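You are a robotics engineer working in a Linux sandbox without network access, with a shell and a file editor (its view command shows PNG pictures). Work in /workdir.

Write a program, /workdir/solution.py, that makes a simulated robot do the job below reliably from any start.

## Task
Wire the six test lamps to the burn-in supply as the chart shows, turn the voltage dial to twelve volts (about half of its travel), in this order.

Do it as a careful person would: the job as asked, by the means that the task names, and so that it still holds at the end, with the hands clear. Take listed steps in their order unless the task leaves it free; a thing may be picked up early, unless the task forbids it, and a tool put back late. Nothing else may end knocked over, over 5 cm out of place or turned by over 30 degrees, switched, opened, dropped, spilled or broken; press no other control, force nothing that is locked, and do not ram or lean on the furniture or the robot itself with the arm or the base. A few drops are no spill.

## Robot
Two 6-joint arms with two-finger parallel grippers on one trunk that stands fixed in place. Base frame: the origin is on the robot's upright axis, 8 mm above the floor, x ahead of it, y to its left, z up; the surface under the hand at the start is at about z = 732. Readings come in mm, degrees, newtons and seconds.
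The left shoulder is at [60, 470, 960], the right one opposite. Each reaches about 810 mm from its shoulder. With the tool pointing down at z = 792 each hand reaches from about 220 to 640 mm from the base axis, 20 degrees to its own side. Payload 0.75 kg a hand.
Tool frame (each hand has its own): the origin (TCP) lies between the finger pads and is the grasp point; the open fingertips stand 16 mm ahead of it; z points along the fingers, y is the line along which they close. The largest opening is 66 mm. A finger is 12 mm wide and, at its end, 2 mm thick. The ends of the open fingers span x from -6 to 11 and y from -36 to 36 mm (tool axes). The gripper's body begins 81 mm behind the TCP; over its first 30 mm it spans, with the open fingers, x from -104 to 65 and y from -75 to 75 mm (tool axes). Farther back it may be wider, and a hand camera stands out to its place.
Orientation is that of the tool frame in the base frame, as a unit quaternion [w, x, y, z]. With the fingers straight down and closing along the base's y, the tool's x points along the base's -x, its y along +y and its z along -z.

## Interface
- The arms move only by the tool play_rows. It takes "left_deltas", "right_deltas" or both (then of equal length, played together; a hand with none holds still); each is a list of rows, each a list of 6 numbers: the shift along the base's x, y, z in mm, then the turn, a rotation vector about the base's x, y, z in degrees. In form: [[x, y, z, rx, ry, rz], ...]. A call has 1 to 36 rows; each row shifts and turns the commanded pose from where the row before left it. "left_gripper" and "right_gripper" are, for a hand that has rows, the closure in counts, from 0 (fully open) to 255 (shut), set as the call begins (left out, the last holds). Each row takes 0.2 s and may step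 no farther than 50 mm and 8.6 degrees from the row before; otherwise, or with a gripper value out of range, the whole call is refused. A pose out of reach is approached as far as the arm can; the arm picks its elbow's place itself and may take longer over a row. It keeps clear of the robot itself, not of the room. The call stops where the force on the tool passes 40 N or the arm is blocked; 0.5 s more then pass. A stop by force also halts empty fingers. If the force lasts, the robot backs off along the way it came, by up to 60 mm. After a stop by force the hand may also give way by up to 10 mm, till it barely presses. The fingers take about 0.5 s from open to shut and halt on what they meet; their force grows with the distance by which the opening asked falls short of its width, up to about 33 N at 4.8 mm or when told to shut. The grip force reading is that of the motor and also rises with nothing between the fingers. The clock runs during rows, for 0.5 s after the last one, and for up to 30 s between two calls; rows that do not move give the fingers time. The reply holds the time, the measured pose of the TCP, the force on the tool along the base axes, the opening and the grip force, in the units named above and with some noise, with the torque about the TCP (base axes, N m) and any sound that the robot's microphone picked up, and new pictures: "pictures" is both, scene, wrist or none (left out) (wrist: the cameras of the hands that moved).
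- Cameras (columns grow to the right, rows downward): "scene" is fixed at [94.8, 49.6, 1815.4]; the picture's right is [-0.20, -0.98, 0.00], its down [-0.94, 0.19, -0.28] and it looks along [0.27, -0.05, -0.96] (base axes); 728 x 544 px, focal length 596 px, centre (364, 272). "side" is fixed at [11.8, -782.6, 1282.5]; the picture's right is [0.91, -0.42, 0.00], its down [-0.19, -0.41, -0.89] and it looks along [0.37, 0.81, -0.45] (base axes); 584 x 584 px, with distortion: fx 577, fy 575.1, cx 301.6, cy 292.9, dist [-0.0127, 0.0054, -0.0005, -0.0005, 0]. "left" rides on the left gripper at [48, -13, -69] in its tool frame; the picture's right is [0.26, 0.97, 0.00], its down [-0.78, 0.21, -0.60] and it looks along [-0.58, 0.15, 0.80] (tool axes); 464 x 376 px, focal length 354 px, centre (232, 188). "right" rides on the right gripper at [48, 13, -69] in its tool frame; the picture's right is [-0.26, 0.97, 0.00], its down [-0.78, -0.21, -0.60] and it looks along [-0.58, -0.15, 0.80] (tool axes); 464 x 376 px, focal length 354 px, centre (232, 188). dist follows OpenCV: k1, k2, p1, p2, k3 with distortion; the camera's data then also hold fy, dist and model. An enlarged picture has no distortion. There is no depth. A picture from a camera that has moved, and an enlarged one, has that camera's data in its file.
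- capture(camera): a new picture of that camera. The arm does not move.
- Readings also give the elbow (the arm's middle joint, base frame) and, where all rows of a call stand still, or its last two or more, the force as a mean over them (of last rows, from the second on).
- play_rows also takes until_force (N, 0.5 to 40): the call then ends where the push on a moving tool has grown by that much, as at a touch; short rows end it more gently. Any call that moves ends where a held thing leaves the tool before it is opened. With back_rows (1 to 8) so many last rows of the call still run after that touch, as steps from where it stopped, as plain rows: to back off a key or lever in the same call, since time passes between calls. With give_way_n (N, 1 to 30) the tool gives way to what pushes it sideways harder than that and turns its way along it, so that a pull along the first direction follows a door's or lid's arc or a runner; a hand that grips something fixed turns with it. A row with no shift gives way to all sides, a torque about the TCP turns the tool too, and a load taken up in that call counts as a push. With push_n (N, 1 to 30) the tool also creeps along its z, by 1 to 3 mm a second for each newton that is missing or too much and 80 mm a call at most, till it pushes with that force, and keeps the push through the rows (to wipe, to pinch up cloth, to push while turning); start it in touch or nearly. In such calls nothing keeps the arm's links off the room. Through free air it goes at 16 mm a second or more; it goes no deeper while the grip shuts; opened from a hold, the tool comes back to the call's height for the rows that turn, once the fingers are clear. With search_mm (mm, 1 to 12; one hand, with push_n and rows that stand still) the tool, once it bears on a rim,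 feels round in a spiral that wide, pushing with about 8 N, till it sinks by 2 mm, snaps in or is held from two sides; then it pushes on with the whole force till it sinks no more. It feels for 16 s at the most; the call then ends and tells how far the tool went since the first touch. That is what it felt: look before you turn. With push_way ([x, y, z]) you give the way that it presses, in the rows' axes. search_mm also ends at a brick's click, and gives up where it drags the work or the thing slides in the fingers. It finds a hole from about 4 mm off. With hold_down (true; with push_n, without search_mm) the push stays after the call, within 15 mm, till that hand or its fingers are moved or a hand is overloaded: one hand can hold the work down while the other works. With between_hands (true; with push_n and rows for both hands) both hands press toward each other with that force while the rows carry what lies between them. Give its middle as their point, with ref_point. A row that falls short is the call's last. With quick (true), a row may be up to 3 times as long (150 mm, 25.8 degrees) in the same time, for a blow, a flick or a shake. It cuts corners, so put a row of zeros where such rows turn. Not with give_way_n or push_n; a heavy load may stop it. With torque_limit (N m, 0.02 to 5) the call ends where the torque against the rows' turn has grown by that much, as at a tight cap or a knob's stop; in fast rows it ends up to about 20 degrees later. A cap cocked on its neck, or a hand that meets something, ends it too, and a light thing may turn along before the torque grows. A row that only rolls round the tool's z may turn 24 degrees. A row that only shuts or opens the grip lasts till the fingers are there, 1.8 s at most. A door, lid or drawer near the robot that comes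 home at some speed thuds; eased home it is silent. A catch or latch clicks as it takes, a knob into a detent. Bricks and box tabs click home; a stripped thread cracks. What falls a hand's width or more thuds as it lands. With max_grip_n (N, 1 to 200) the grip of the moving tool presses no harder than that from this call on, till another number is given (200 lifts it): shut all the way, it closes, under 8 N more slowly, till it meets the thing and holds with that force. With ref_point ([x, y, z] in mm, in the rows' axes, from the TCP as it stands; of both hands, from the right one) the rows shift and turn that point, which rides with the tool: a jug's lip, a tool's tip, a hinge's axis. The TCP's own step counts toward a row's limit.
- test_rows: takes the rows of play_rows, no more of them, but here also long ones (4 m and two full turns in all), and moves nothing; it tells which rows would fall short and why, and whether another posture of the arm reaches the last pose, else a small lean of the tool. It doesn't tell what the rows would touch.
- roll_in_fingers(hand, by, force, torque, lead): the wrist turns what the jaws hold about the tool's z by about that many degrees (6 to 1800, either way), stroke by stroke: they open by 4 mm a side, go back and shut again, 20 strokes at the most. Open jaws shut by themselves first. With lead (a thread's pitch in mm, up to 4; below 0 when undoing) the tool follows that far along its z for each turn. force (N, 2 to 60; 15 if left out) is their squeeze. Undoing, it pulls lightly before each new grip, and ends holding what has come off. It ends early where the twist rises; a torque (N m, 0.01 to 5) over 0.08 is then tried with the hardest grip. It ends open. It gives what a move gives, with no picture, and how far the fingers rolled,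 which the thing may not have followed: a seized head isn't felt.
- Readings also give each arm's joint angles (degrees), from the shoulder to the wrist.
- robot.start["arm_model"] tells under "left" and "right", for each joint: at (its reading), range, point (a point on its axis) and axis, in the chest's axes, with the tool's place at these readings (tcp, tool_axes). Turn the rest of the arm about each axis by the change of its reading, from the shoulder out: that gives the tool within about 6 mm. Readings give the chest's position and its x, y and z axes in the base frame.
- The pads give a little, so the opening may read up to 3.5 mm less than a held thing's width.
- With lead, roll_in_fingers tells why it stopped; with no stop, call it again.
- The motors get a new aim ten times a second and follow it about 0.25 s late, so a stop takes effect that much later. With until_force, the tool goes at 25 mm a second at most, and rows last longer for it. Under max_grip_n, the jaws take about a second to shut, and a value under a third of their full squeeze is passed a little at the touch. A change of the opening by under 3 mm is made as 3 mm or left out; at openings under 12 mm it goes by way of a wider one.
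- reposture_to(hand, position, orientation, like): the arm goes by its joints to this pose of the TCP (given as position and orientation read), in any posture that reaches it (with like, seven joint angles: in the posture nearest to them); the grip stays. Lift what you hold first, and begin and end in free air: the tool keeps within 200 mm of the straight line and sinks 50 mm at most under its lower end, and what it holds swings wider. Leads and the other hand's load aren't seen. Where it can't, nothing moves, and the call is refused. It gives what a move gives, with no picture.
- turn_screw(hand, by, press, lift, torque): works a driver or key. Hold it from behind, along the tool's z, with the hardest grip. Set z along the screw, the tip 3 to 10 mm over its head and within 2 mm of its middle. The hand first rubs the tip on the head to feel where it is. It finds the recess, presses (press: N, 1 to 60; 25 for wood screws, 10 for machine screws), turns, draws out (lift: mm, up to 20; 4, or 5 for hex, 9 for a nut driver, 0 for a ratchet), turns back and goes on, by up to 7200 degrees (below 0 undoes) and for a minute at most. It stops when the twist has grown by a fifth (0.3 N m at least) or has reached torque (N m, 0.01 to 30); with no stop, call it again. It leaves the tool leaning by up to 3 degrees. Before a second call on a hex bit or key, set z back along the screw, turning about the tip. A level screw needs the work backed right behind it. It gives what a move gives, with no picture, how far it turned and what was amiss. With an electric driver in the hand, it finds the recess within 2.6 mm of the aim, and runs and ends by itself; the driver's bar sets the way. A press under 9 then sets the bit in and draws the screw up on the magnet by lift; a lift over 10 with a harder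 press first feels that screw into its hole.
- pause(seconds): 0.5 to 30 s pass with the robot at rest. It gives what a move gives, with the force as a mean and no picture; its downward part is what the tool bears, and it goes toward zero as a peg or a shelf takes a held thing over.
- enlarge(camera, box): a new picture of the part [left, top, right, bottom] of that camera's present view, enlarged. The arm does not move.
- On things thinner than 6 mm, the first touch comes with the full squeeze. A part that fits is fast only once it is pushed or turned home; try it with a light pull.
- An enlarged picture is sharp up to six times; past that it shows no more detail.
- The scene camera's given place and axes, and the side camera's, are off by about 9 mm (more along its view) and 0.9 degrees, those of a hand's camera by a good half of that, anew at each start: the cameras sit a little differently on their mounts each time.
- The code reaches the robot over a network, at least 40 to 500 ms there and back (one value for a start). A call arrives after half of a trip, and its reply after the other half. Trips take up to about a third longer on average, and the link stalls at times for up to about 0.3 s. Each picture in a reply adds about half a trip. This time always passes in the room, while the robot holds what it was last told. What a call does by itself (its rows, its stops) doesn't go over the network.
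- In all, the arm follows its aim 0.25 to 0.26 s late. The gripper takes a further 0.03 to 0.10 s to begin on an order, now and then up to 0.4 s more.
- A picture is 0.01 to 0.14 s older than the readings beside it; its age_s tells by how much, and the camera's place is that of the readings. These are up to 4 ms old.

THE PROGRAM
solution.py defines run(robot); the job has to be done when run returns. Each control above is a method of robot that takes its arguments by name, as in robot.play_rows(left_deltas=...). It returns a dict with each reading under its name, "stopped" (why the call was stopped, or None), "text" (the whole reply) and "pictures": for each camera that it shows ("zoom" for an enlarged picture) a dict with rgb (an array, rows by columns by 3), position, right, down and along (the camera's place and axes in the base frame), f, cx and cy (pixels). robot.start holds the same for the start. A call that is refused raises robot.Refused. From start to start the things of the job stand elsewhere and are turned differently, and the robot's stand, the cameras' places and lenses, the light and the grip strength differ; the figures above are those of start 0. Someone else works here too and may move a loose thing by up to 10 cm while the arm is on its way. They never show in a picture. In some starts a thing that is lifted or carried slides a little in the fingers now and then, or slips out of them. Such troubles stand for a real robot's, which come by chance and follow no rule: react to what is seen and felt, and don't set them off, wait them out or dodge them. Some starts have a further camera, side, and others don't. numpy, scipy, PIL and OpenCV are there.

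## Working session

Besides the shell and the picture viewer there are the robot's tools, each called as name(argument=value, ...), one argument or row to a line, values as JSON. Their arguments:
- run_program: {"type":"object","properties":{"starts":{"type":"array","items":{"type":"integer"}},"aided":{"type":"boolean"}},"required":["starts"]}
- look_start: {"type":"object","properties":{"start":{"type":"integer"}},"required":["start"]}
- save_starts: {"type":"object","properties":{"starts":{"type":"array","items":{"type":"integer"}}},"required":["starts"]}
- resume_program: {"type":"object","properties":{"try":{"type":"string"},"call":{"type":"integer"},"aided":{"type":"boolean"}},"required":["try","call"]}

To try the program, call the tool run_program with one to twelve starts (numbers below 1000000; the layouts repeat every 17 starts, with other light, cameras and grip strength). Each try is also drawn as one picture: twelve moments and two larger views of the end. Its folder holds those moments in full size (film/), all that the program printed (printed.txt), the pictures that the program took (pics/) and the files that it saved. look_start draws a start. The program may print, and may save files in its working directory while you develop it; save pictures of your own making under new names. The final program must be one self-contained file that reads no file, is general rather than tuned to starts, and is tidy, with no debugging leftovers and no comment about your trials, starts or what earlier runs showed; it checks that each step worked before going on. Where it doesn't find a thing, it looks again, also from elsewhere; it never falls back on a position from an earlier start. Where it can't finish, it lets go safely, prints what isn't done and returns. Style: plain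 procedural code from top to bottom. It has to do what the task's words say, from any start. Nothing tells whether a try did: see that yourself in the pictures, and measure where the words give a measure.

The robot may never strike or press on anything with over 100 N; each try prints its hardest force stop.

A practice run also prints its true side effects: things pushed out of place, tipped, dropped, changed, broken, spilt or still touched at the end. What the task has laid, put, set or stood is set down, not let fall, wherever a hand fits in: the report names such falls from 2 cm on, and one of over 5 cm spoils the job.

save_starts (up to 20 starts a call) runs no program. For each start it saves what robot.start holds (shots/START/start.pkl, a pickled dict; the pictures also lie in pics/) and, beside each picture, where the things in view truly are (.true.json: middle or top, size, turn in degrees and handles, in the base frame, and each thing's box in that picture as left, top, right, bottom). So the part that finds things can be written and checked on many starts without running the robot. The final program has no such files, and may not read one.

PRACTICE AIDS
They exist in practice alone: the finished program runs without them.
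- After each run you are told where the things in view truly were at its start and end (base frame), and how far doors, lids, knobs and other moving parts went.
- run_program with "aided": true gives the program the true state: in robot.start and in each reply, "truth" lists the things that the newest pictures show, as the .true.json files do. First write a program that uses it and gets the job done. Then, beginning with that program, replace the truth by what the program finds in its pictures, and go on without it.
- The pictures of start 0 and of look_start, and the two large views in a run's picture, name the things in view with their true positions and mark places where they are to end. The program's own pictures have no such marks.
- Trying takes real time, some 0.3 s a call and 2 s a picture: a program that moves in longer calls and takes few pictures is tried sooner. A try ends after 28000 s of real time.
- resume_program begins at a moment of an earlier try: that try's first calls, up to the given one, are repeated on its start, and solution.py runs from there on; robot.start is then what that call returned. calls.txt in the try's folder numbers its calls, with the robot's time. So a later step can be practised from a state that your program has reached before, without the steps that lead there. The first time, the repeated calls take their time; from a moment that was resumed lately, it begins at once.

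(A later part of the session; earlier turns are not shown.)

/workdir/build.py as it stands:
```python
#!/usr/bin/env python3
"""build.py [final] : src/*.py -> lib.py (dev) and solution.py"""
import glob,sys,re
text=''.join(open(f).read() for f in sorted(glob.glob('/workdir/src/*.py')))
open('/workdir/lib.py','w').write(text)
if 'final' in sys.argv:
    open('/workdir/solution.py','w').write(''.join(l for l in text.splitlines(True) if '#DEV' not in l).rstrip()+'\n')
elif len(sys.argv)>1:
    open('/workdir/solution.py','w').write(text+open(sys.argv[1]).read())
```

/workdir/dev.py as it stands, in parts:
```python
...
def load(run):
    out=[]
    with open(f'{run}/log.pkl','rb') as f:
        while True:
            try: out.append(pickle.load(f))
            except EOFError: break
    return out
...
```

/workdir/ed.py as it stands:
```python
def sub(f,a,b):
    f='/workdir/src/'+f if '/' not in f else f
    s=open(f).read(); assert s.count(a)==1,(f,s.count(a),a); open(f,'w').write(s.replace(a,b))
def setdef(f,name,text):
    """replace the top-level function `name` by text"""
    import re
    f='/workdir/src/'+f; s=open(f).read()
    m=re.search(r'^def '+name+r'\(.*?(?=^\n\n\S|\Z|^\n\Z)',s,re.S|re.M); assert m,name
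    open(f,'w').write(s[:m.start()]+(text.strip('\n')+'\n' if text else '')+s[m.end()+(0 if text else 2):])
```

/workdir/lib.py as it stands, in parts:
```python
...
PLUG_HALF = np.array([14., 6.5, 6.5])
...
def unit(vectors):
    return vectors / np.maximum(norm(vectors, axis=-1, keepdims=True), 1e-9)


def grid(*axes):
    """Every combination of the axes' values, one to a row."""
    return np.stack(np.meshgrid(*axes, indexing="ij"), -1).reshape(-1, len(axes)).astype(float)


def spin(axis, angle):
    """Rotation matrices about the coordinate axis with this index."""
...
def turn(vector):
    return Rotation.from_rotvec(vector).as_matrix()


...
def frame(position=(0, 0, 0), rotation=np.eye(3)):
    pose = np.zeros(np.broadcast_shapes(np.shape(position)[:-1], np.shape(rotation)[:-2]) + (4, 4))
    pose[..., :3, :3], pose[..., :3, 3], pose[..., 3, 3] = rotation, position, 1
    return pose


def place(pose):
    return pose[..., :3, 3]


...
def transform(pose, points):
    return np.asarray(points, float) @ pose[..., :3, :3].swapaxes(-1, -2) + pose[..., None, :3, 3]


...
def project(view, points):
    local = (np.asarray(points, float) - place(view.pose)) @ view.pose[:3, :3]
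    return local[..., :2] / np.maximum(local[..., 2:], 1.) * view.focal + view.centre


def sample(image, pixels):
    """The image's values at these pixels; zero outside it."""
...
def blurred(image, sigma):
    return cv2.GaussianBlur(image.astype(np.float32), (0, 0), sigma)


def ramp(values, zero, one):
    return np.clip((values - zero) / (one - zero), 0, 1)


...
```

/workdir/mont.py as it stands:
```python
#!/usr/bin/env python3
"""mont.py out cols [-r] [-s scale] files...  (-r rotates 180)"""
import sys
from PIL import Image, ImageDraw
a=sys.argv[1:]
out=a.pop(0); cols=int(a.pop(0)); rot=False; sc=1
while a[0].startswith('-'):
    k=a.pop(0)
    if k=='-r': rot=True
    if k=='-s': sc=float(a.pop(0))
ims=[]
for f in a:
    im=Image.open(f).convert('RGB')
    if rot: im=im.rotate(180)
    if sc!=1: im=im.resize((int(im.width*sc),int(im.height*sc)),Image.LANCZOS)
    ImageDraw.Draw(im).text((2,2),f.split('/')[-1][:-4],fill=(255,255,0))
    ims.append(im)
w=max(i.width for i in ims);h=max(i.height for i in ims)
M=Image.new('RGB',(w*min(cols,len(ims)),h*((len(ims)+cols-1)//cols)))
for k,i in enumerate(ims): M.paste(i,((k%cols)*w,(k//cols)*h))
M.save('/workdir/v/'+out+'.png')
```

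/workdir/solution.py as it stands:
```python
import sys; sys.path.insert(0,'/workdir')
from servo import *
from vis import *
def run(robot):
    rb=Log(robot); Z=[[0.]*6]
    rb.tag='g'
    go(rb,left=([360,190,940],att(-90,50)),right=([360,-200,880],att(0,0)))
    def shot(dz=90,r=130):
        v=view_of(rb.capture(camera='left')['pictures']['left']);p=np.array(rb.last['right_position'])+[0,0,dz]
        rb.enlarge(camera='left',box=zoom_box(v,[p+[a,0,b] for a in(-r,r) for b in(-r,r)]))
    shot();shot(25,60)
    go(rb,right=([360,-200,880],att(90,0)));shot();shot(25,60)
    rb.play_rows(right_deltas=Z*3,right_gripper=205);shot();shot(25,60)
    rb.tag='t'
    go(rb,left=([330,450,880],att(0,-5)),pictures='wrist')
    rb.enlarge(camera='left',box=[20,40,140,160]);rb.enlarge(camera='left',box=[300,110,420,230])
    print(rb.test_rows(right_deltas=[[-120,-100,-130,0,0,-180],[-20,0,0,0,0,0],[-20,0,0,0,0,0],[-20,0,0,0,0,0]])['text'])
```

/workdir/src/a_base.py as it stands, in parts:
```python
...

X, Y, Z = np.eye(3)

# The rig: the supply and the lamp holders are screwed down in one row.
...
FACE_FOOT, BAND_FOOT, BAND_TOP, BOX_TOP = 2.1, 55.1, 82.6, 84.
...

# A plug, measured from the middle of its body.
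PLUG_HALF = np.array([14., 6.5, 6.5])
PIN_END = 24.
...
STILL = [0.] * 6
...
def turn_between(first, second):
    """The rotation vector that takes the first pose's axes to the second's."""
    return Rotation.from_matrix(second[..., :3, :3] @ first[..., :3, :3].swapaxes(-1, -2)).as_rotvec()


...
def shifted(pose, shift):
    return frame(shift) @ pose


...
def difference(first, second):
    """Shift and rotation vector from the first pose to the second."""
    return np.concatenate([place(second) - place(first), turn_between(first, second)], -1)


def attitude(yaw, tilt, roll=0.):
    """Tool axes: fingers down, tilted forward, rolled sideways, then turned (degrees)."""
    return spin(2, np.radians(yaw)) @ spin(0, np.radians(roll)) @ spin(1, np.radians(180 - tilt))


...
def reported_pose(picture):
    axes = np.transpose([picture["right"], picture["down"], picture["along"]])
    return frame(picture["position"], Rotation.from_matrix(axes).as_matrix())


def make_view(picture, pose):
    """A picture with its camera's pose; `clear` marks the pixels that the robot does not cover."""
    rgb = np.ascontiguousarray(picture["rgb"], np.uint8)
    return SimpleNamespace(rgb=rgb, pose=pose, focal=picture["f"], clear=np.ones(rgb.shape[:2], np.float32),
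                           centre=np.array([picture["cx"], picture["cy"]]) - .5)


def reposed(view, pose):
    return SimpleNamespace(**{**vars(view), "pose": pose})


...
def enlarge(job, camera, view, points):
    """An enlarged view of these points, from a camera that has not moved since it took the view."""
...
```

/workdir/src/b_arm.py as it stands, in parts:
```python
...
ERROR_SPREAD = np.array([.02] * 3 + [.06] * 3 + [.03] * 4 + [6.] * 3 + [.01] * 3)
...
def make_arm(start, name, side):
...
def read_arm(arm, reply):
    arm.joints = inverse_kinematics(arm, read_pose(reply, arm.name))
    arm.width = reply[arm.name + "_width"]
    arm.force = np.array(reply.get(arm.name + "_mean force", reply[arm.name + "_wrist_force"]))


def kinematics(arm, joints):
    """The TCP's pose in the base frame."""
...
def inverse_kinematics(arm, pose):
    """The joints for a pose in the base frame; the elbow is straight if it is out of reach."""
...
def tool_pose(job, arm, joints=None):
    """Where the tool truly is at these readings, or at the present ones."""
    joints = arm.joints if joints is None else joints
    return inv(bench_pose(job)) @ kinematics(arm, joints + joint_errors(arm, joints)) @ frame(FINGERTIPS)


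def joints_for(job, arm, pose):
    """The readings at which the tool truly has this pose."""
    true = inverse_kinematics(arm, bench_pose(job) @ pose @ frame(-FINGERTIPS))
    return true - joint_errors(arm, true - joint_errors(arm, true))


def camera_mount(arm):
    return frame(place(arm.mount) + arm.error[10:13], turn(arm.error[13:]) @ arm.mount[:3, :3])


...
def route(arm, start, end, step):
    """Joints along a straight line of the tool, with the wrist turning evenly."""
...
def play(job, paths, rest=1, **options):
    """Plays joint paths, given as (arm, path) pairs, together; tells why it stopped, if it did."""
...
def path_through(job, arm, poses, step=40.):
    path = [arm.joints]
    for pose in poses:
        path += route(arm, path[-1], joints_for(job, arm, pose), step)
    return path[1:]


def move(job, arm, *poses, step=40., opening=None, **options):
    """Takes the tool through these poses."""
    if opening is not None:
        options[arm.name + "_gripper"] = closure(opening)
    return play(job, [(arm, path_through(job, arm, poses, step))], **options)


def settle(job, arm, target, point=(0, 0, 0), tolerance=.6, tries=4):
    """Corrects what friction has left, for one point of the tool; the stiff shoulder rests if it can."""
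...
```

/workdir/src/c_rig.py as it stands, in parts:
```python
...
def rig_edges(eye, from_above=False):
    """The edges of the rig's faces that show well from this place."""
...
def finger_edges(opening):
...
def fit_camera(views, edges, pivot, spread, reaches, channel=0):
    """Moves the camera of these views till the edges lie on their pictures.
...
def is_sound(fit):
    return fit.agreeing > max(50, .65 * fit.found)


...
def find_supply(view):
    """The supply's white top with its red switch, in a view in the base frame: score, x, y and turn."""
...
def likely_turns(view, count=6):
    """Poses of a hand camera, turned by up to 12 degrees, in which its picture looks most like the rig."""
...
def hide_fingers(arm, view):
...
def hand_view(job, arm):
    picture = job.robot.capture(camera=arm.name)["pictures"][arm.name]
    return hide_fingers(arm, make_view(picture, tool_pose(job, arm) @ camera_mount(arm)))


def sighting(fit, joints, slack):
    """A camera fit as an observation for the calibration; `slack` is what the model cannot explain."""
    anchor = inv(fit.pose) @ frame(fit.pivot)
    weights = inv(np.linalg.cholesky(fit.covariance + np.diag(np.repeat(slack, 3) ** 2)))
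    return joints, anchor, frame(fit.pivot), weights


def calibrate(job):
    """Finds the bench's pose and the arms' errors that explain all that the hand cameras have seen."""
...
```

View /workdir/v/a.png

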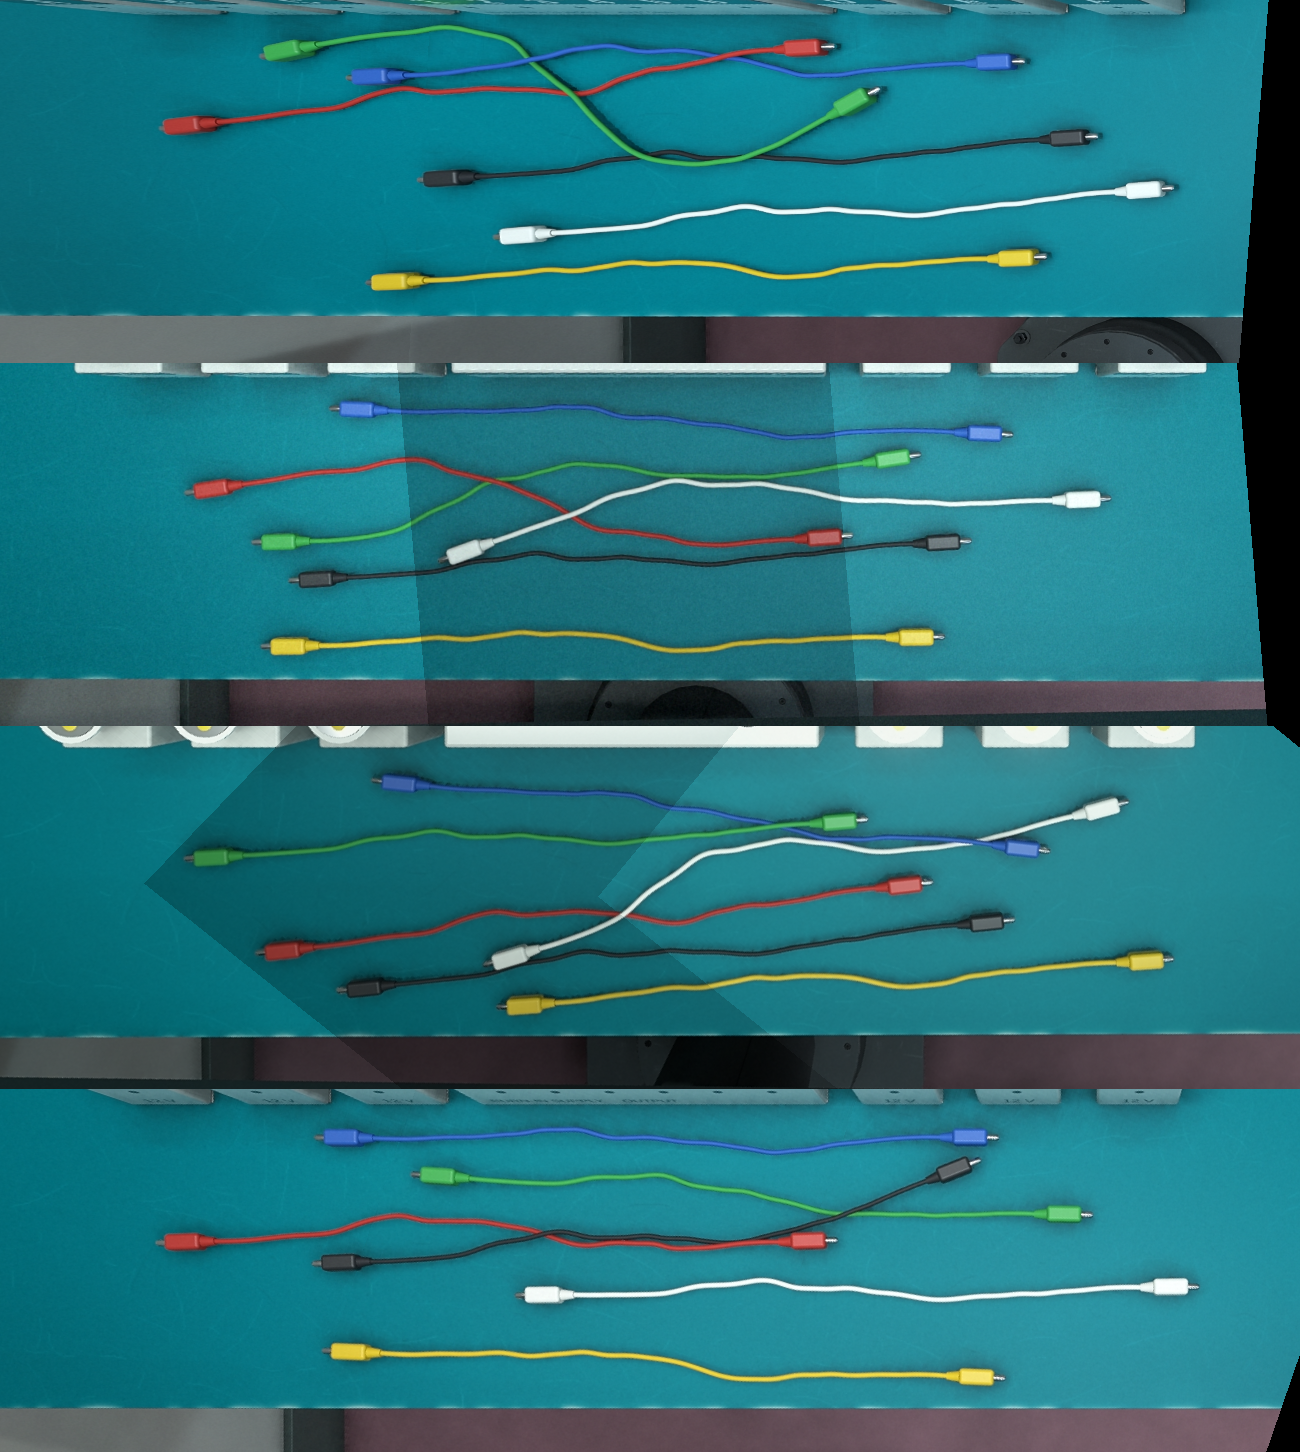

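```bash
cd /workdir && cat > src/d_plug.py <<'E'

# ---------------------------------------------------------------- seeing plugs

def likeness(view, colour):
    """For each pixel, from 0 to 1, how much it looks like a lead of this colour on the teal mat."""
    rgb = blurred(view.rgb, .8)
    mat = (rgb[..., 0] < .55 * rgb[..., 1]) & (np.abs(rgb[..., 2] / (rgb[..., 1] + 1) - 1.1) < .25)
    if mat.mean() > .05:
        rgb[..., 2] *= 1.1 / np.median(rgb[mat][:, 2] / rgb[mat][:, 1])
    red, green, blue = np.moveaxis(rgb / (rgb.max(2, keepdims=True) + 8), 2, 0)
    if colour == "red":
        return ramp(red - np.maximum(1.2 * green, blue), 0, .3)
    if colour == "yellow":
        return ramp(np.minimum(red, green) - blue, .05, .25)
    if colour == "green":
        return ramp(green - np.maximum(1.3 * red, blue), .03, .22)
    if colour == "blue":
        return ramp(blue - np.maximum(red, green), .17, .32)
    mat_light = cv2.blur(rgb[..., 1] * mat, (151, 151)) + .01 * np.median(rgb[..., 1]) + .01
    light = rgb[..., 1] * (cv2.blur(mat.astype(np.float32), (151, 151)) + .01) / mat_light
    neutral = ramp(np.abs(blue - 1.03 * green), .28, .16) * ramp(red - green, .25, .15)
    if colour == "white":
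        return neutral * ramp(red, .4, .65) * ramp(light, .85, 1.1)
    return neutral * np.maximum(ramp(red, .35, .6) * ramp(light, 1.05, .85), ramp(light, .5, .3))


def plug_outline(eye):
    """Points of a plug's silhouette from this place in its frame, with their outward directions."""
    rounding = 2.2
    corners = grid(*[(-half, half) for half in PLUG_HALF - rounding])
    sideways = unit(np.cross(eye, X))
    axes = np.array([sideways, np.cross(unit(eye), sideways), -unit(eye)])

    def flat(points):
        local = (points - eye) @ axes.T
        return (local[:, :2] / local[:, 2:] * norm(eye)).astype(np.float32)

    hull = corners[cv2.convexHull(flat(corners), returnPoints=False)[:, 0]]
    points, ways = [], []
    for start, end in zip(hull, np.roll(hull, -1, 0)):
        way = unit(np.cross(end - start, start - eye))
        way *= np.sign(way @ start)
        count = 9 if start[0] != end[0] else 5
        points += list(np.linspace(start, end, count) + rounding * way)
        ways += [way] * count
    points, ways = np.array(points), np.array(ways)
    stubs = flat(grid([-30, -26, -22, -18, 17, 20, 23], [0], [0]))
    free = norm(flat(points + ways)[:, None] - stubs, axis=2).min(1) > 4.2
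    points, ways = list(points[free]), list(ways[free])
    for x, side in grid([-17, -19, -21, -23], [-1, 1]):
        point = x * X + side * sideways * np.interp(x, [-24, -14], [3.1, 4.6])
        if cv2.pointPolygonTest(flat(hull), flat(point[None])[0].tolist(), True) < -rounding - 1:
            points.append(point)
            ways.append(side * sideways)
    return np.array(points), np.array(ways)


def outline_match(view, image, poses):
    """For each pose, how well the image falls off across the plug's silhouette (1 at best)."""
    points, ways = plug_outline(place(inv(poses[0]) @ view.pose))
    shown = sample(view.clear, project(view, transform(poses[0], points + ways))) > .99
    offsets = np.array([-1, 1])[:, None] * [.4, 1., 2.2]
    probes = points[shown] + offsets[..., None, None] * ways[shown]
    values = sample(image, project(view, transform(poses, probes.reshape(-1, 3)))).reshape(len(poses), 2, -1)
    return np.clip(values[:, 0] - values[:, 1], -.3, 1).sum(1) / (3 * max(shown.sum(), 15))


def fit_plug(looks, guess, spread):
    """The plug's pose that best fits these (view, image) pairs, and its match in each.

    `spread` is how far the guess may be off along and about the plug's own axes.
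    """
    draws = np.random.default_rng(0).standard_normal((12, 500, 6))
    draws[:, 0] = 0
    mean, shape = np.zeros(6), np.eye(6)
    for draw in draws:
        trials = mean + draw @ shape.T
        poses = guess @ frame((trials * spread)[:, :3], turn((trials * spread)[:, 3:]))
        matches = np.array([outline_match(view, image, poses) for view, image in looks])
        best = trials[np.argsort(.006 * (trials ** 2).sum(1) - matches.sum(0))[:30]]
        mean, shape = best.mean(0), np.linalg.cholesky(np.cov(best.T) + .15 * shape @ shape.T)
    return poses[0], matches[:, 0]


def spot_plugs(view, image, count=2):
    """Plugs that lie on the bench in this view, as (match, pose), the best first."""
    xs, ys = np.arange(-270, -4, 2.), np.arange(-620, 620, 2.)
    pixels = project(view, grid(xs, ys, [8]).reshape(len(xs), -1, 3))
    plan = sample(image * view.clear, pixels)
    patch = grid(range(-34, 35, 2), range(-34, 35, 2), [0]).reshape(35, 35, 3)
    yaws = np.radians(np.arange(0, 360, 10))
    scores = []
    for yaw in yaws:
        along, across, _ = np.moveaxis(patch @ spin(2, yaw), 2, 0)
        off_body = np.maximum(np.abs(along) - 13, np.abs(across) - 5.5)
        off_boot = np.maximum(np.abs(along + 23) - 9, np.abs(across) - 1.8)
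        around = (off_body > 4) & (off_body < 9) & (off_boot > 3)
        pin = (np.abs(along - 25) < 7) & (np.abs(across) < 3)
        kernel = sum(weight * area / area.sum() for weight, area in (
            (1, off_body < 0), (.2, off_boot < 0), (-1, around), (-.2, pin)))
        scores.append(cv2.filter2D(plan, -1, kernel))
    scores, plugs = np.array(scores), []
    for _ in range(count + 1):
        k, i, j = np.unravel_index(scores.argmax(), scores.shape)
        if scores[k, i, j] < .45:
            break
        guess = frame((xs[i], ys[j], PLUG_HALF[2]), spin(2, yaws[k]))
        pose, match = fit_plug([(view, image)], guess, [2, 1.5, 0, 0, 0, .1])
        plugs.append(((match[0] + scores[k, i, j]) / 2, pose))
        scores[:, np.hypot(xs[:, None] - xs[i], ys - ys[j]) < 20] = 0
    return sorted(plugs, key=lambda plug: -plug[0])

E
python build.py; cat > t3.py <<'E'
import pickle,time,dev,json
from lib import *
np.set_printoptions(precision=1,suppress=True,linewidth=200)
T=pickle.load(open('tiles.pkl','rb'))
for s,V in T.items():
    t=time.time()
    for c in 'red yellow blue white green black'.split():
        print(s,c,end=': ')
        for v in V:
            for m,p in spot_plugs(v,likeness(v,c)):print('%.2f(%.1f,%.1f,%.0f)'%(m,*place(p)[:2],np.degrees(np.arctan2(p[1,0],p[0,0]))),end=' ')
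        print()
    print(time.time()-t)
E
python t3.py
```

```text
0 red: 0.95(-90.3,370.3,85) 0.57(-88.9,353.7,-76) 0.41(-98.3,161.5,93) 0.95(-102.5,-131.5,-90) 0.50(-105.8,-108.7,89) 0.39(-113.0,66.8,97) 0.85(-103.4,-130.2,-90) 0.48(-101.8,-116.7,78) 
0 yellow: 0.96(-196.2,121.3,96) 0.60(-197.1,106.7,-101) 0.99(-196.2,121.4,95) 0.59(-197.2,104.8,-101) 0.45(-138.3,-97.3,87) 1.00(-100.4,-369.6,-79) 0.68(-100.9,-353.9,85) 0.50(-146.2,-122.6,94) 
0 blue: 1.00(-42.9,238.9,89) 0.57(-40.5,222.4,-72) 0.49(-42.2,84.3,-92) 1.02(-44.7,-263.3,-89) 0.62(-43.9,220.0,86) 0.58(-42.6,-247.1,73) 1.03(-44.6,-263.4,-89) 0.58(-42.3,-247.1,72) 0.50(-47.0,-139.8,90) 
0 white: 0.96(-157.9,158.7,96) 0.59(-158.5,142.2,-100) 0.47(-263.0,595.0,-4) 0.95(-157.9,158.9,96) 0.59(-158.7,142.5,-101) 0.42(-136.4,37.0,88) 0.95(-188.4,-337.5,-92) 0.61(-185.1,-322.8,72) 0.40(-185.8,-163.2,92) 
0 green: 1.03(-195.1,252.0,104) 0.56(-193.2,235.3,-93) 0.42(-159.9,136.9,-59) 1.04(-91.1,-238.5,-71) 0.66(-192.4,240.0,101) 0.64(-93.9,-223.5,93) 1.04(-91.0,-238.7,-71) 0.64(-94.0,-222.8,92) 0.45(-127.3,-122.0,105) 
0 black: 0.84(-148.9,229.6,103) 0.53(-253.2,468.8,93) 0.52(-252.5,119.1,-97) 0.87(-149.1,230.3,103) 0.58(-253.0,-220.5,-91) 0.58(-149.3,-254.6,-93) 0.87(-142.5,-266.1,-82) 0.58(-141.7,-249.0,79) 0.55(-252.6,-96.8,96) 
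5.535932540893555
1 red: 0.95(-89.6,374.5,93) 0.79(-90.1,357.3,-96) 0.48(-90.1,341.0,-90) 0.97(-27.7,-121.1,-88) 0.65(-26.4,-104.7,80) 0.42(-28.2,-76.6,88) 
1 yellow: 1.04(-215.3,207.9,93) 0.78(-214.5,199.1,-85) 0.49(-218.4,168.9,-88) 0.60(-210.4,179.0,96) 0.51(-209.2,48.0,-81) 0.49(-197.0,28.3,98) 1.04(-196.3,-292.1,-88) 0.62(-199.2,-274.8,105) 0.50(-199.4,-163.7,95) 
1 blue: 1.05(-50.6,223.5,92) 0.74(-51.7,206.6,-98) 0.50(-47.2,124.1,-83) 0.52(-42.8,168.9,98) 0.50(-26.9,-32.6,-97) 0.49(-46.7,-206.8,-90) 1.05(-39.1,-274.7,-88) 0.64(-37.8,-257.0,82) 0.48(-41.4,-179.6,89) 
1 white: 0.49(-257.3,552.6,-1) 0.48(-249.6,427.2,85) 0.48(-249.6,522.9,86) 1.02(-178.0,107.2,94) 0.75(-177.3,97.2,-86) 0.49(-157.4,-198.5,-89) 1.02(-141.6,-394.2,-86) 0.63(-140.2,-376.9,78) 0.48(-163.0,-166.3,93) 
1 green: 1.04(-29.8,293.4,101) 0.76(-28.2,279.0,-91) 0.48(-13.6,234.1,98) 1.04(-71.1,-160.9,-61) 0.62(-76.4,-147.8,103) 0.52(-123.0,-53.3,-82) 0.68(-71.3,-160.5,119) 
1 black: 0.97(-132.1,166.0,92) 0.76(-131.9,157.1,-89) 0.61(-250.5,135.7,-92) 0.93(-131.8,165.8,92) 0.73(-131.8,156.9,-89) 0.50(-253.4,179.9,107) 0.91(-99.9,-334.8,-88) 0.61(-98.3,-318.0,81) 0.60(-251.3,-461.5,-90) 
5.012549161911011
2 red: 0.99(-90.3,350.8,98) 0.64(-90.5,333.1,-95) 0.41(-69.1,180.8,-87) 1.01(-129.5,-139.0,-87) 0.53(-127.9,-122.0,78) 0.41(-138.4,-75.5,-92) 
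2 yellow: 1.03(-216.6,290.0,92) 0.64(-219.3,272.1,-106) 0.45(-206.8,157.0,-86) 0.56(-206.0,-188.5,-86) 0.51(-214.8,173.6,96) 0.38(-221.2,-14.6,89) 1.03(-209.5,-212.5,-90) 0.55(-207.3,-196.3,74) 0.48(-214.1,-170.0,101) 
2 blue: 1.02(-26.6,234.5,87) 0.64(-25.1,217.2,-78) 0.51(-24.3,172.9,-87) 0.52(-47.7,-175.5,-92) 0.50(-24.6,187.4,87) 0.49(-28.3,20.7,80) 1.01(-45.9,-267.3,-92) 0.61(-47.5,-249.9,102) 0.45(-41.5,-160.7,86) 
2 white: 0.54(-145.1,160.2,112) 1.03(-140.8,149.2,109) 0.63(-137.4,133.3,-84) 0.55(-96.0,-179.1,-85) 1.03(-99.1,-346.5,-88) 0.65(-97.9,-331.0,79) 0.50(-103.6,-167.8,92) 
2 green: 1.03(-132.8,297.0,91) 0.64(-134.3,282.2,-103) 0.49(-132.8,227.5,-83) 0.72(-66.9,-179.4,-91) 0.52(-76.0,67.1,100) 0.46(-81.2,-7.7,90) 1.02(-66.1,-193.6,-81) 0.62(-66.9,-174.7,91) 0.38(-64.9,-209.5,-89) 
2 black: 0.86(-163.3,268.0,97) 0.63(-159.7,252.5,-74) 0.51(-257.2,518.3,-4) 0.42(-251.5,80.5,89) 0.41(-258.6,-202.3,7) 0.41(-251.5,60.3,84) 0.81(-133.9,-234.1,-89) 0.51(-252.5,-480.6,-100) 0.46(-259.2,-171.6,-2) 
5.190510034561157
4 red: 0.94(-170.3,294.9,99) 0.61(-171.0,276.6,-100) 0.42(-170.0,249.4,-85) 0.93(-170.2,295.0,98) 0.90(-117.1,-203.5,-84) 0.61(-171.0,277.6,-100) 0.90(-117.1,-203.5,-84) 0.57(-116.6,-187.4,79) 0.44(-127.7,-91.5,88) 
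4 yellow: 1.02(-213.7,100.7,95) 0.59(-214.9,84.6,-102) 0.51(-214.2,53.2,-93) 1.01(-213.7,101.0,95) 0.58(-214.9,84.8,-102) 0.47(-213.4,45.9,-92) 0.99(-178.3,-396.9,-87) 0.55(-177.1,-382.0,78) 0.42(-178.1,-325.6,87) 
4 blue: 1.02(-35.6,200.9,85) 0.67(-35.4,185.5,-85) 0.50(-39.3,104.9,-88) 1.01(-35.6,200.9,85) 0.97(-87.9,-296.8,-97) 0.67(-35.4,184.7,-85) 0.97(-87.9,-297.2,-97) 0.61(-88.2,-280.5,100) 0.42(-82.8,-141.5,93) 
4 white: 1.02(-175.6,112.7,107) 0.60(-173.0,95.8,-89) 0.47(-129.9,3.3,-51) 1.01(-175.6,113.1,107) 0.63(-168.9,97.7,-63) 0.42(-92.1,-166.1,90) 0.97(-56.9,-361.7,-76) 0.56(-58.7,-344.2,88) 0.42(-92.0,-166.1,91) 
4 green: 1.01(-94.9,351.0,93) 0.63(-95.9,335.6,-102) 0.48(-79.4,54.1,-91) 0.99(-94.8,350.6,93) 0.99(-66.7,-150.6,-86) 0.64(-95.8,335.5,-101) 0.98(-66.6,-150.6,-86) 0.58(-65.9,-134.0,78) 0.57(-75.7,-9.3,88) 
4 black: 0.84(-200.6,230.7,102) 0.64(-248.2,588.6,88) 0.61(-200.7,213.3,-99) 0.81(-147.6,-269.3,-87) 0.81(-200.3,230.1,101) 0.58(-246.9,233.8,87) 0.81(-147.8,-269.6,-87) 0.61(-246.2,-116.7,97) 0.52(-145.7,-253.6,79) 
5.384081602096558
6 red: 0.99(-82.8,376.8,90) 0.58(-85.7,359.8,-108) 0.37(-78.6,201.7,-86) 0.97(-99.6,-127.2,-94) 0.53(-97.1,-111.0,76) 0.43(-95.0,67.6,76) 0.47(-100.0,-133.3,85) 
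6 yellow: 0.97(-200.9,135.1,92) 0.57(-202.1,121.4,-103) 1.02(-200.9,135.0,92) 0.57(-202.7,119.0,-105) 0.47(-184.5,-110.2,-84) 1.01(-188.8,-367.7,-91) 0.60(-191.5,-350.4,108) 0.45(-186.3,-327.8,83) 
6 blue: 1.03(-39.0,243.2,92) 0.61(-40.7,226.1,-102) 0.52(-35.4,117.9,-88) 0.54(-33.3,201.9,89) 0.47(-28.0,-41.4,-83) 0.40(-26.9,-223.7,-92) 1.02(-25.6,-259.2,-89) 0.62(-23.8,-243.1,80) 0.44(-25.5,-172.6,90) 
6 white: 1.03(-173.6,200.7,90) 0.60(-172.0,186.4,-75) 0.48(-177.9,129.3,-97) 1.02(-173.6,200.7,90) 0.60(-172.6,186.7,-77) 0.58(-273.8,-226.2,-93) 0.96(-180.9,-302.3,-90) 0.76(-242.2,-585.1,-84) 0.65(-272.0,-242.8,104) 
6 green: 1.03(-74.0,282.1,90) 0.62(-72.0,265.8,-80) 0.50(-69.0,121.7,-89) 1.03(-75.0,-220.6,-91) 0.64(-76.7,-205.5,104) 0.45(-70.0,-176.8,93) 1.04(-75.0,-220.4,-91) 0.61(-76.8,-204.4,104) 0.49(-71.9,-138.8,86) 
6 black: 0.86(-131.8,154.2,93) 0.46(-258.3,575.9,-9) 0.45(-255.8,121.7,-3) 0.85(-131.4,153.7,92) 0.53(-129.3,137.0,-79) 0.51(-246.0,-227.4,-93) 0.87(-140.5,-349.9,-96) 0.62(-137.2,-334.6,75) 0.62(-250.6,-135.4,100) 
5.63706636428833
13 red: 0.97(-111.3,375.1,90) 0.62(-108.3,358.7,-73) 0.44(-90.6,134.3,-95) 0.99(-110.5,-125.4,-89) 0.62(-109.0,-110.3,79) 0.43(-108.8,-76.9,88) 0.39(-107.6,-137.1,109) 
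13 yellow: 1.05(-199.6,241.2,87) 0.66(-203.0,223.2,-107) 0.51(-205.0,168.4,-94) 1.04(-199.7,241.6,87) 0.64(-197.8,224.2,-77) 0.51(-221.6,-180.5,-94) 1.02(-219.8,-260.2,-93) 0.60(-221.4,-243.2,103) 0.50(-216.8,-101.7,91) 
13 blue: 1.03(-27.9,247.2,89) 0.61(-25.6,230.2,-74) 0.48(-28.5,107.5,-93) 0.97(-27.4,-254.8,-90) 0.50(-24.7,187.6,85) 0.45(-17.8,59.5,-89) 1.01(-27.4,-255.3,-90) 0.58(-25.7,-240.3,75) 0.49(-27.1,-165.1,88) 
13 white: 0.45(-251.2,577.3,-88) 0.43(-251.2,611.6,89) 0.43(-251.1,546.3,-87) 1.03(-154.0,86.6,90) 0.64(-151.7,71.3,-76) 0.49(-149.0,-57.1,-92) 1.02(-147.4,-416.4,-89) 0.60(-145.8,-401.2,76) 0.47(-153.0,-124.9,90) 
13 green: 1.04(-58.6,170.0,86) 0.63(-57.8,154.8,-80) 0.50(-57.9,122.7,-91) 1.03(-58.7,169.6,86) 0.64(-57.9,154.8,-80) 0.40(-89.2,-224.6,-92) 1.00(-89.2,-330.6,-90) 0.57(-91.3,-313.6,107) 0.44(-93.6,-251.0,-96) 
13 black: 0.89(-127.5,250.3,88) 0.60(-124.7,234.5,-74) 0.45(-260.0,253.1,9) 0.81(-54.0,-244.1,-69) 0.43(-259.8,269.1,-7) 0.36(-258.9,248.9,-3) 0.82(-54.0,-243.8,-69) 0.47(-56.7,-226.3,94) 0.44(-251.8,-490.6,-90) 
5.424615859985352
```

```bash
cd /workdir && python - <<'E'
from ed import *
sub('b_arm.py','''def camera_mount(arm):''','''def comfort(joints):
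    """Degrees left before a joint's end, a straight elbow or a straight wrist."""
    low, high = [-160, -80, 20, -160, 14, -168], [160, 78, 160, 160, 120, 168]
    return np.minimum(np.degrees(joints) - low, high - np.degrees(joints)).min(-1)


def camera_mount(arm):''')
sub('d_plug.py','''        scores[:, np.hypot(xs[:, None] - xs[i], ys - ys[j]) < 20] = 0
''','''        x, y, _ = place(guess @ frame(-8 * X))
        scores[:, np.hypot(xs[:, None] - x, ys - y) < 22] = 0
''')
sub('d_plug.py','''    scores, plugs = np.array(scores), []
    for _ in range(count + 1):''','''    scores, plugs = np.array(scores) * (xs[:, None] > BENCH_FRONT + 3), []
    for _ in range(3):''')
sub('d_plug.py','image, count=2)','image)')
sub('d_plug.py','< .45:','< .5:')
sub('a_base.py','''
# A plug,''','''BENCH_FRONT = -245.

# A plug,''')
E
cat > src/e_start.py <<'E'

# ---------------------------------------------------------------- getting to know the place

def make_job(robot):
    arms = [make_arm(robot.start, "left", 1), make_arm(robot.start, "right", -1)]
    return SimpleNamespace(robot=robot, reply=robot.start, arms=arms, bench=np.zeros(4), rough_bench=None,
                           unknowns=np.zeros(4 + 2 * len(ERROR_SPREAD)), scene_pose=None)


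def park(job, arms):
    """Lifts these arms and folds them back, out of the scene camera's way."""
    paths = []
    for arm in arms:
        rest = inverse_kinematics(arm, frame((30, arm.side * 170, 1060), attitude(-90 * arm.side, 0)))
        lifted = kinematics(arm, arm.joints)
        lifted[2, 3] = max(lifted[2, 3], job.bench[2] + 130)
        path = route(arm, arm.joints, inverse_kinematics(arm, lifted), 40)
        paths.append((arm, path + route(arm, path[-1], rest, 45)))
    play(job, paths)


def scene_view(job):
    picture = job.robot.capture(camera="scene")["pictures"]["scene"]
    return make_view(picture, reported_pose(picture) if job.scene_pose is None else job.scene_pose)


def locate_rig(job):
    """Finds the rig with the scene camera, and that camera's true pose from the rig."""
    view = scene_view(job)
    score, x, y, yaw = find_supply(view)
    reported, view.pose = view.pose, inv(frame((x, y, 740), spin(2, yaw))) @ view.pose
    parts = [enlarge(job, "scene", view, grid([-20, 120], [y - 165, y + 165], [0, 90])) for y in (290, 0, -290)]
    fit = fit_camera(parts, rig_edges(place(view.pose), True), np.array([50, 0, BOX_TOP]), (15, .015),
                     (10, 7, 5, 3, 2, 2))
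    if score < .6 or not is_sound(fit):
        return False
    bench = reported @ inv(fit.pose)
    job.scene_pose = fit.pose
    job.bench = job.rough_bench = np.r_[place(bench), np.arctan2(bench[1, 0], bench[0, 0])]
    return True


def track_rig(views, pivot):
    return fit_camera(views, rig_edges(place(views[0].pose)), pivot, (8, .03), (6, 4, 3, 2, 1.5, 1.5))


def search_rig(view, pivot):
    """Fits a hand camera to the rig when its pose may be far off."""
    edges = rig_edges(place(view.pose))
    fits = [fit_camera([reposed(view, pose)], edges, pivot, (15, .06), (12, 10, 8, 5, 3, 2, 1.5))
            for pose in (view.pose, *likely_turns(view))]
    best = max(fits, key=lambda fit: fit.agreeing * (1.15 if fit is fits[0] else 1))
    return track_rig([reposed(view, best.pose)], best.pivot)


def calibrate_arms(job):
    """Shows the rig to both hand cameras from several sides."""
    views = {arm.name: [] for arm in job.arms}
    for x, y, z, yaw, tilt in ((-170, 130, 185, -15, 15), (-140, 220, 140, 0, 10), (-110, 350, 80, -45, 20),
                               (-60, 260, 60, 0, 12), (-100, 200, 70, 45, 25), (-90, 120, 60, -10, 35)):
        paths = []
        for arm in job.arms:
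            poses = frame((x, arm.side * y + job.bench[1] * -.5, z),
                          attitude(arm.side * yaw, tilt - np.array([0, 8, 16, 24])))
            pose = poses[np.minimum(comfort(joints_for(job, arm, poses)), 5).argmax()]
            paths.append((arm, path_through(job, arm, [pose])))
        play(job, paths, rest=2)
        for arm in job.arms:
            view = hand_view(job, arm)
            fit = search_rig(view, place(tool_pose(job, arm)))
            views[arm.name].append(view)
            note('cal', arm.name, fit.agreeing, fit.found, difference(view.pose, fit.pose) * D6)  #DEV
            if is_sound(fit):
                arm.sightings.append(sighting(fit, arm.joints, (.4, .002)))
        calibrate(job)
    for arm in job.arms:
        own = reposed(views[arm.name][0], arm.mount)
        own.rgb, own.clear = np.max([view.rgb for view in views[arm.name]], 0), np.ones_like(own.clear)
        fit = fit_camera([own], finger_edges(arm.width), np.zeros(3), (6, .01), (12, 10, 7, 4, 2, 1, 1), 1)
        note('fingers', fit.agreeing, difference(camera_mount(arm), fit.pose) * D6)  #DEV
        if is_sound(fit):
            arm.finger_fit = sighting(fit, None, (.15, .008))
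    calibrate(job)
    note('bench', job.bench * [1, 1, 1, 57.3], [arm.error[:6] * 57.3 for arm in job.arms])  #DEV
    return all(len(arm.sightings) >= 4 for arm in job.arms)

E
python - <<'E'
from ed import *
sub('a_base.py','''
X, Y, Z =''','''import sys; sys.path.insert(0, '/workdir'); from hooks import *  #DEV

X, Y, Z =''')
E
cat > hooks.py <<'E'
"""dev hooks"""
import numpy as np, pickle, os, time, cv2, sys
np.set_printoptions(precision=1,suppress=True,linewidth=250)
D6=np.array([1,1,1,57.3,57.3,57.3])
_S=dict(n=0,k=0,t=0)
def note(*a):
    s=' '.join(('%.2f'%x if isinstance(x,(float,np.floating)) else ' '.join(str(x).replace('array','').split())) for x in a)
    if os.getcwd()=='/workdir':print(s);return
    with open('notes.txt','a') as f:f.write(f"[{_S['n']}] {s}\n")
class Counted:
    def __init__(s,r,n=0):s.r=r;s.start=r.start;s.Refused=r.Refused;_S['n']=n
    def __getattr__(s,name):
        def call(**k):
            try:r=getattr(s.r,name)(**k)
            except s.Refused as e:note('REFUSED',name,e);raise
            _S['n']+=1
            extra=[l for l in r['text'].splitlines() if not l.startswith(('left_','right_','time_s','chest'))]
            if name=='play_rows' and extra and extra!=['ok']:
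                with open('texts.txt','a') as f:f.write(f"[{_S['n']}] {extra}\n")
            if r.get('stopped'):note('STOPPED',r['stopped'])
            return r
        return call
def save_job(job):
    os.makedirs('jobs',exist_ok=True)
    pickle.dump({k:v for k,v in vars(job).items() if k not in('robot','reply')},open(f"jobs/{_S['n']}.pkl",'wb'))
def load_job(robot,run,n):
    from types import SimpleNamespace
    return SimpleNamespace(robot=Counted(robot,n) if robot else None,reply=robot.start if robot else None,**pickle.load(open(f'/workdir/runs/{run}/jobs/{n}.pkl','rb')))
def keep(tag,**k):
    os.makedirs('kept',exist_ok=True);_S['k']+=1
    import gzip
    pickle.dump(k,gzip.open(f"kept/{_S['n']:04d}_{tag}.pkl",'wb',1))
def kept(f):
    import gzip
    return pickle.load(gzip.open(f))
def overlay(view,pose,guess=None):
    import lib
    im=view.rgb.copy()
    for P,c in((guess,(0,255,255)),(pose,(255,0,255))):
        if P is None:continue
        pts,_=lib.plug_outline(lib.place(np.linalg.inv(P)@view.pose))
        for u in lib.project(view,lib.transform(P,np.r_[pts,[[24,0,0]]])):cv2.circle(im,tuple(int(np.clip(a,-1e4,1e4)+.5) for a in u),1 if P is pose else 0,c,-1)
    return im
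def draw(tag,view,pose,guess=None):
    os.makedirs('drawn',exist_ok=True);cv2.imwrite(f"drawn/{_S['n']:04d}_{tag}.png",overlay(view,pose,guess)[...,::-1])
def pp(P):
    from scipy.spatial.transform import Rotation
    return np.r_[P[:3,3],Rotation.from_matrix(P[:3,:3]).as_euler('ZYX',degrees=True)]
E
cat > x1.py <<'E'

def quick_pick(job,arm,colour,plug,tilt,back=7):
    side=frame(place(plug)+[-55,0,70],attitude(0,10))
    move(job,arm,shifted(side,60*Z),side,opening=66,rest=2)
    v=hand_view(job,arm);f=track_rig([v],place(plug));note('side',f.agreeing,f.found,f.pivot-place(plug),turn_between(v.pose,f.pose)*57.3)
    if is_sound(f):arm.sightings.append(sighting(f,arm.joints,(.4,.002)));calibrate(job);v.pose=tool_pose(job,arm)@camera_mount(arm)
    looks=[(v,likeness(v,colour))];p,m=fit_plug(looks,plug,[4,4,0,0,0,.1]);note(pp(plug),pp(p),m*100);draw('side',v,p,plug)
    grip=frame((-back+5*np.tan(np.radians(tilt)),0,-5+5*np.sin(np.radians(tilt))),attitude(0,tilt))
    move(job,arm,shifted(p@grip,30*Z),opening=30,rest=2);note('q',arm.joints*57.3)
    v=hand_view(job,arm);looks.append((v,likeness(v,colour)))
    p1,m=fit_plug(looks[1:],p,[4,4,0,0,0,.1]);note(pp(p1),m*100);draw('pre',v,p1,p)
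    p2,m=fit_plug(looks,p,[3,3,2,.1,.1,.1]);note(pp(p2),m*100)
    move(job,arm,shifted(p1@grip,15*Z));move(job,arm,shifted(p1@grip,3*Z),step=8);settle(job,arm,p1@grip);note('at',difference(p1@grip,tool_pose(job,arm))*D6)
    job.reply=job.robot.play_rows(**{arm.name+'_deltas':[STILL]*3,arm.name+'_gripper':255});read_arm(arm,job.reply);note('w',arm.width)
    arm.held=inv(tool_pose(job,arm))@p1;note('held',pp(grip@arm.held));arm.held[1,3]=0
    move(job,arm,shifted(p1@grip,50*Z))
def observe(job,arm,other,colour):
    g=tool_pose(job,arm)@arm.held
    v=hand_view(job,other);z=enlarge(job,other.name,v,place(g)+grid([-30,45],[-30,30],[-25,25]));hide_fingers(other,z)
    f=track_rig([v,z],place(g));z.pose=f.pose;note('obs',f.agreeing,f.found,f.pivot-place(g))
    o=hand_view(job,arm);f=track_rig([o],place(g));note('own',f.agreeing,f.found,f.pivot-place(g),np.sqrt(np.diag(f.covariance))*D6)
    p,m=fit_plug([(z,likeness(z,colour))],g,[3,0,3,0,.15,0]);draw('obs',z,p,g)
    p2,m2=fit_plug([(o,likeness(o,colour))],g,[3,.5,3,0,.15,0]);draw('own',o,p2,g)
    note('guess',pp(g),'obs',pp(p),m*100,'own',pp(p2),m2*100)
    return p
def run(robot):
    job=make_job(Counted(robot));park(job,job.arms);note(locate_rig(job),job.bench)
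    v=scene_view(job);T=[enlarge(job,'scene',v,grid([-270,0],[y-185,y+185],[0])) for y in(350,0)]
    plugs=[spot_plugs(t,likeness(t,'red'))[0][1] for t in T]
    note(calibrate_arms(job));save_job(job);L,R=job.arms
    quick_pick(job,L,'red',plugs[0],12)
    move(job,L,frame((-45,390,42))@inv(L.held));move(job,R,frame((-130,60,90),attitude(70,30)),rest=2)
    L.held=inv(tool_pose(job,L))@observe(job,L,R,'red');save_job(job)
    quick_pick(job,R,'red',plugs[1],35)
    move(job,R,frame((-45,-21,42))@inv(R.held));save_job(job)
E
python build.py x1.py
```

```text
(no output)
```

run_program(
  starts=[0],
)

```text
start 0: the program ran to its end; ended at 104 s after 56 calls; force stops 0; side effects: bi red lead a is still touched; picture: runs/008_start0/film.png
truly, at the start (base frame, mm): red lead middle [380.0, 93.0, 735.0]; red plug middle [390.0, 344.0, 739.0], turned -97.0 degrees; red plug middle [370.0, -158.0, 739.0], turned -35.0 degrees; yellow lead middle [326.0, -150.0, 736.0]; yellow plug middle [281.0, 96.0, 739.0], turned -5.0 degrees; yellow plug middle [369.0, -397.0, 739.0], turned -101.0 degrees; blue lead middle [432.0, -40.0, 735.0]; blue plug middle [436.0, 212.0, 739.0], turned -75.0 degrees; blue plug middle [426.0, -292.0, 739.0], turned -77.0 degrees; white lead middle [310.0, -115.0, 738.0]; white plug middle [319.0, 133.0, 739.0], turned -84.0 degrees; white plug middle [281.0, -363.0, 739.0], turned 175.0 degrees; green lead middle [335.0, -19.0, 735.0]; green plug middle [284.0, 228.0, 739.0], turned -10.0 degrees; green plug middle [380.0, -266.0, 739.0], turned -48.0 degrees; black lead middle [337.0, -43.0, 736.0]
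truly, at the end (base frame, mm): red lead middle [366.0, 164.0, 744.0]; red plug middle [436.0, 361.0, 774.0], turned -158.0 degrees; red plug middle [371.0, -85.0, 739.0], turned 154.0 degrees; yellow lead middle [326.0, -150.0, 736.0]; yellow plug middle [281.0, 96.0, 739.0], turned -5.0 degrees; yellow plug middle [369.0, -397.0, 739.0], turned -101.0 degrees; blue lead middle [432.0, -40.0, 735.0]; blue plug middle [436.0, 212.0, 739.0], turned -75.0 degrees; blue plug middle [426.0, -292.0, 739.0], turned -77.0 degrees; white lead middle [310.0, -115.0, 738.0]; white plug middle [319.0, 133.0, 739.0], turned -84.0 degrees; white plug middle [281.0, -363.0, 739.0], turned 175.0 degrees; green lead middle [335.0, -19.0, 735.0]; green plug middle [284.0, 228.0, 739.0], turned 33.0 degrees; green plug middle [380.0, -266.0, 739.0], turned 18.0 degrees; black lead middle [337.0, -43.0, 736.0]
```

```bash
cd /workdir && R=$(ls -d runs/*|tail -1); cat $R/notes.txt; ls $R/jobs; cut -c1-250 $R/texts.txt | head -5; python mont.py a 3 -r $R/drawn/*
```

```text
[5] True [472. -37. 724.9 -0. ]
[10] cal left 173 174 [-9.1 -8. -5.1 -2.4 2.3 4. ]
[11] cal right 219 220 [-15.5 -13.2 -12.3 -3.6 -4.3 8.2]
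[13] cal left 124 124 [ 2.5 -3.4 0.4 -0. 0.1 0.4]
[14] cal right 124 125 [ 0.8 2.5 1.1 0.1 -0. -0. ]
[16] cal left 204 205 [-3.3 5.7 -2.7 -0.2 -1.1 0.2]
[17] cal right 186 186 [ 7.7 -4. -1.9 -0.3 -1.2 0.1]
[19] cal left 65 65 [-1.3 0.9 0.4 -0.4 -0.1 -0.5]
[20] cal right 82 82 [ 0. -0.3 0.7 0.1 -0. 0.1]
[22] cal left 140 140 [-2.7 -0.4 -0.9 -0.2 -0.7 -0. ]
[23] cal right 162 162 [-1.5 -0.2 -1.3 -0.1 -0.7 0. ]
[25] cal left 68 68 [ -3.7 -4.2 -14.5 0.4 -4.7 1.3]
[26] cal right 91 93 [ -4.6 0.1 -16.9 -0.3 -5.2 -0. ]
[26] fingers 76 [-0. 1.5 -0.9 0.1 0.4 -0.3]
[26] fingers 76 [ 0.2 -0.6 -0.4 -0.3 0.1 0.2]
[26] bench [480.6 -30.2 739.9 -0.7] [([ 1.4, -0.4, -0.7, -3.6, 0.3, -1.6]), ([ 1.2, -0.4, -1.2, -4.4, -0.2, -6.1])]
[26] True
[28] side 95 95 [ 0.2 -0.5 -0.3] [-0.2 -0.4 -0.1]
[28] [-90.3 370.5 6.5 84.9 0. 0. ] [-91.9 370.3 6.5 85.8 0. 0. ] [61.3]
[29] q [ -29.9 36.5 103.8 19.3 47.5 -123.4]
[30] [-89.6 370.1 6.5 89. 0. 0. ] [76.2]
[30] [-89.7 371. 1.8 88. 1.3 1.5] [69. 91.2]
[36] at [-1. 0.3 0.1 0.2 0.3 0.1]
[37] w 11.90
[37] held [-0.6 -2.7 -0.1 0. 0.3 -0.8]
[42] obs 242 243 [ 1. -0.3 -0.3]
[43] own 28 28 [-0.3 -0.7 0.2] [1.1 0.8 0.7 0.9 1.4 1.1]
[43] guess [-45.5 388.9 42.1 0.4 1.8 -1.2] obs [-43.9 388.9 39.1 0.4 0.5 -1.2] [59.2] own [-43.4 388.6 37.7 0.3 8.3 -1.2] [59.2]
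[45] side 147 148 [ 0.6 -1.4 -1.6] [-0.1 -0.8 0.1]
[45] [-102.5 -131.6 6.5 -90.2 0. 0. ] [-102.5 -131.6 6.5 -90.2 0. 0. ] [0.]
[46] q [ 52.6 65.3 55.3 -14.8 91.5 155.7]
[47] [-102.5 -131.6 6.5 -90.2 0. 0. ] [0.]
[47] [-102.5 -131.6 6.5 -90.2 -0. -0. ] [0. 0.]
[53] at [-0.1 -0.4 -1. 0. -0.1 0.3]
[54] w 0.00
[54] held [-0.6 0.3 0.8 -0.1 -0. -0.2]
26.pkl
43.pkl
56.pkl
[1] ["left joints allow a turn about the tool's z of: [180.0, -170.0]", "right joints allow a turn about the tool's z of: [170.0, -180.0]"]
[9] ["left joints allow a turn about the tool's z of: [220.0, -120.0]", "right joints allow a turn about the tool's z of: [120.0, -220.0]"]
[12] ["left joints allow a turn about the tool's z of: [220.0, -120.0]", "right joints allow a turn about the tool's z of: [120.0, -230.0]"]
[15] ["left joints allow a turn about the tool's z of: [120.0, -230.0]", "right joints allow a turn about the tool's z of: [220.0, -120.0]"]
[18] ["left joints allow a turn about the tool's z of: [210.0, -130.0]", "right joints allow a turn about the tool's z of: [120.0, -220.0]"]
```

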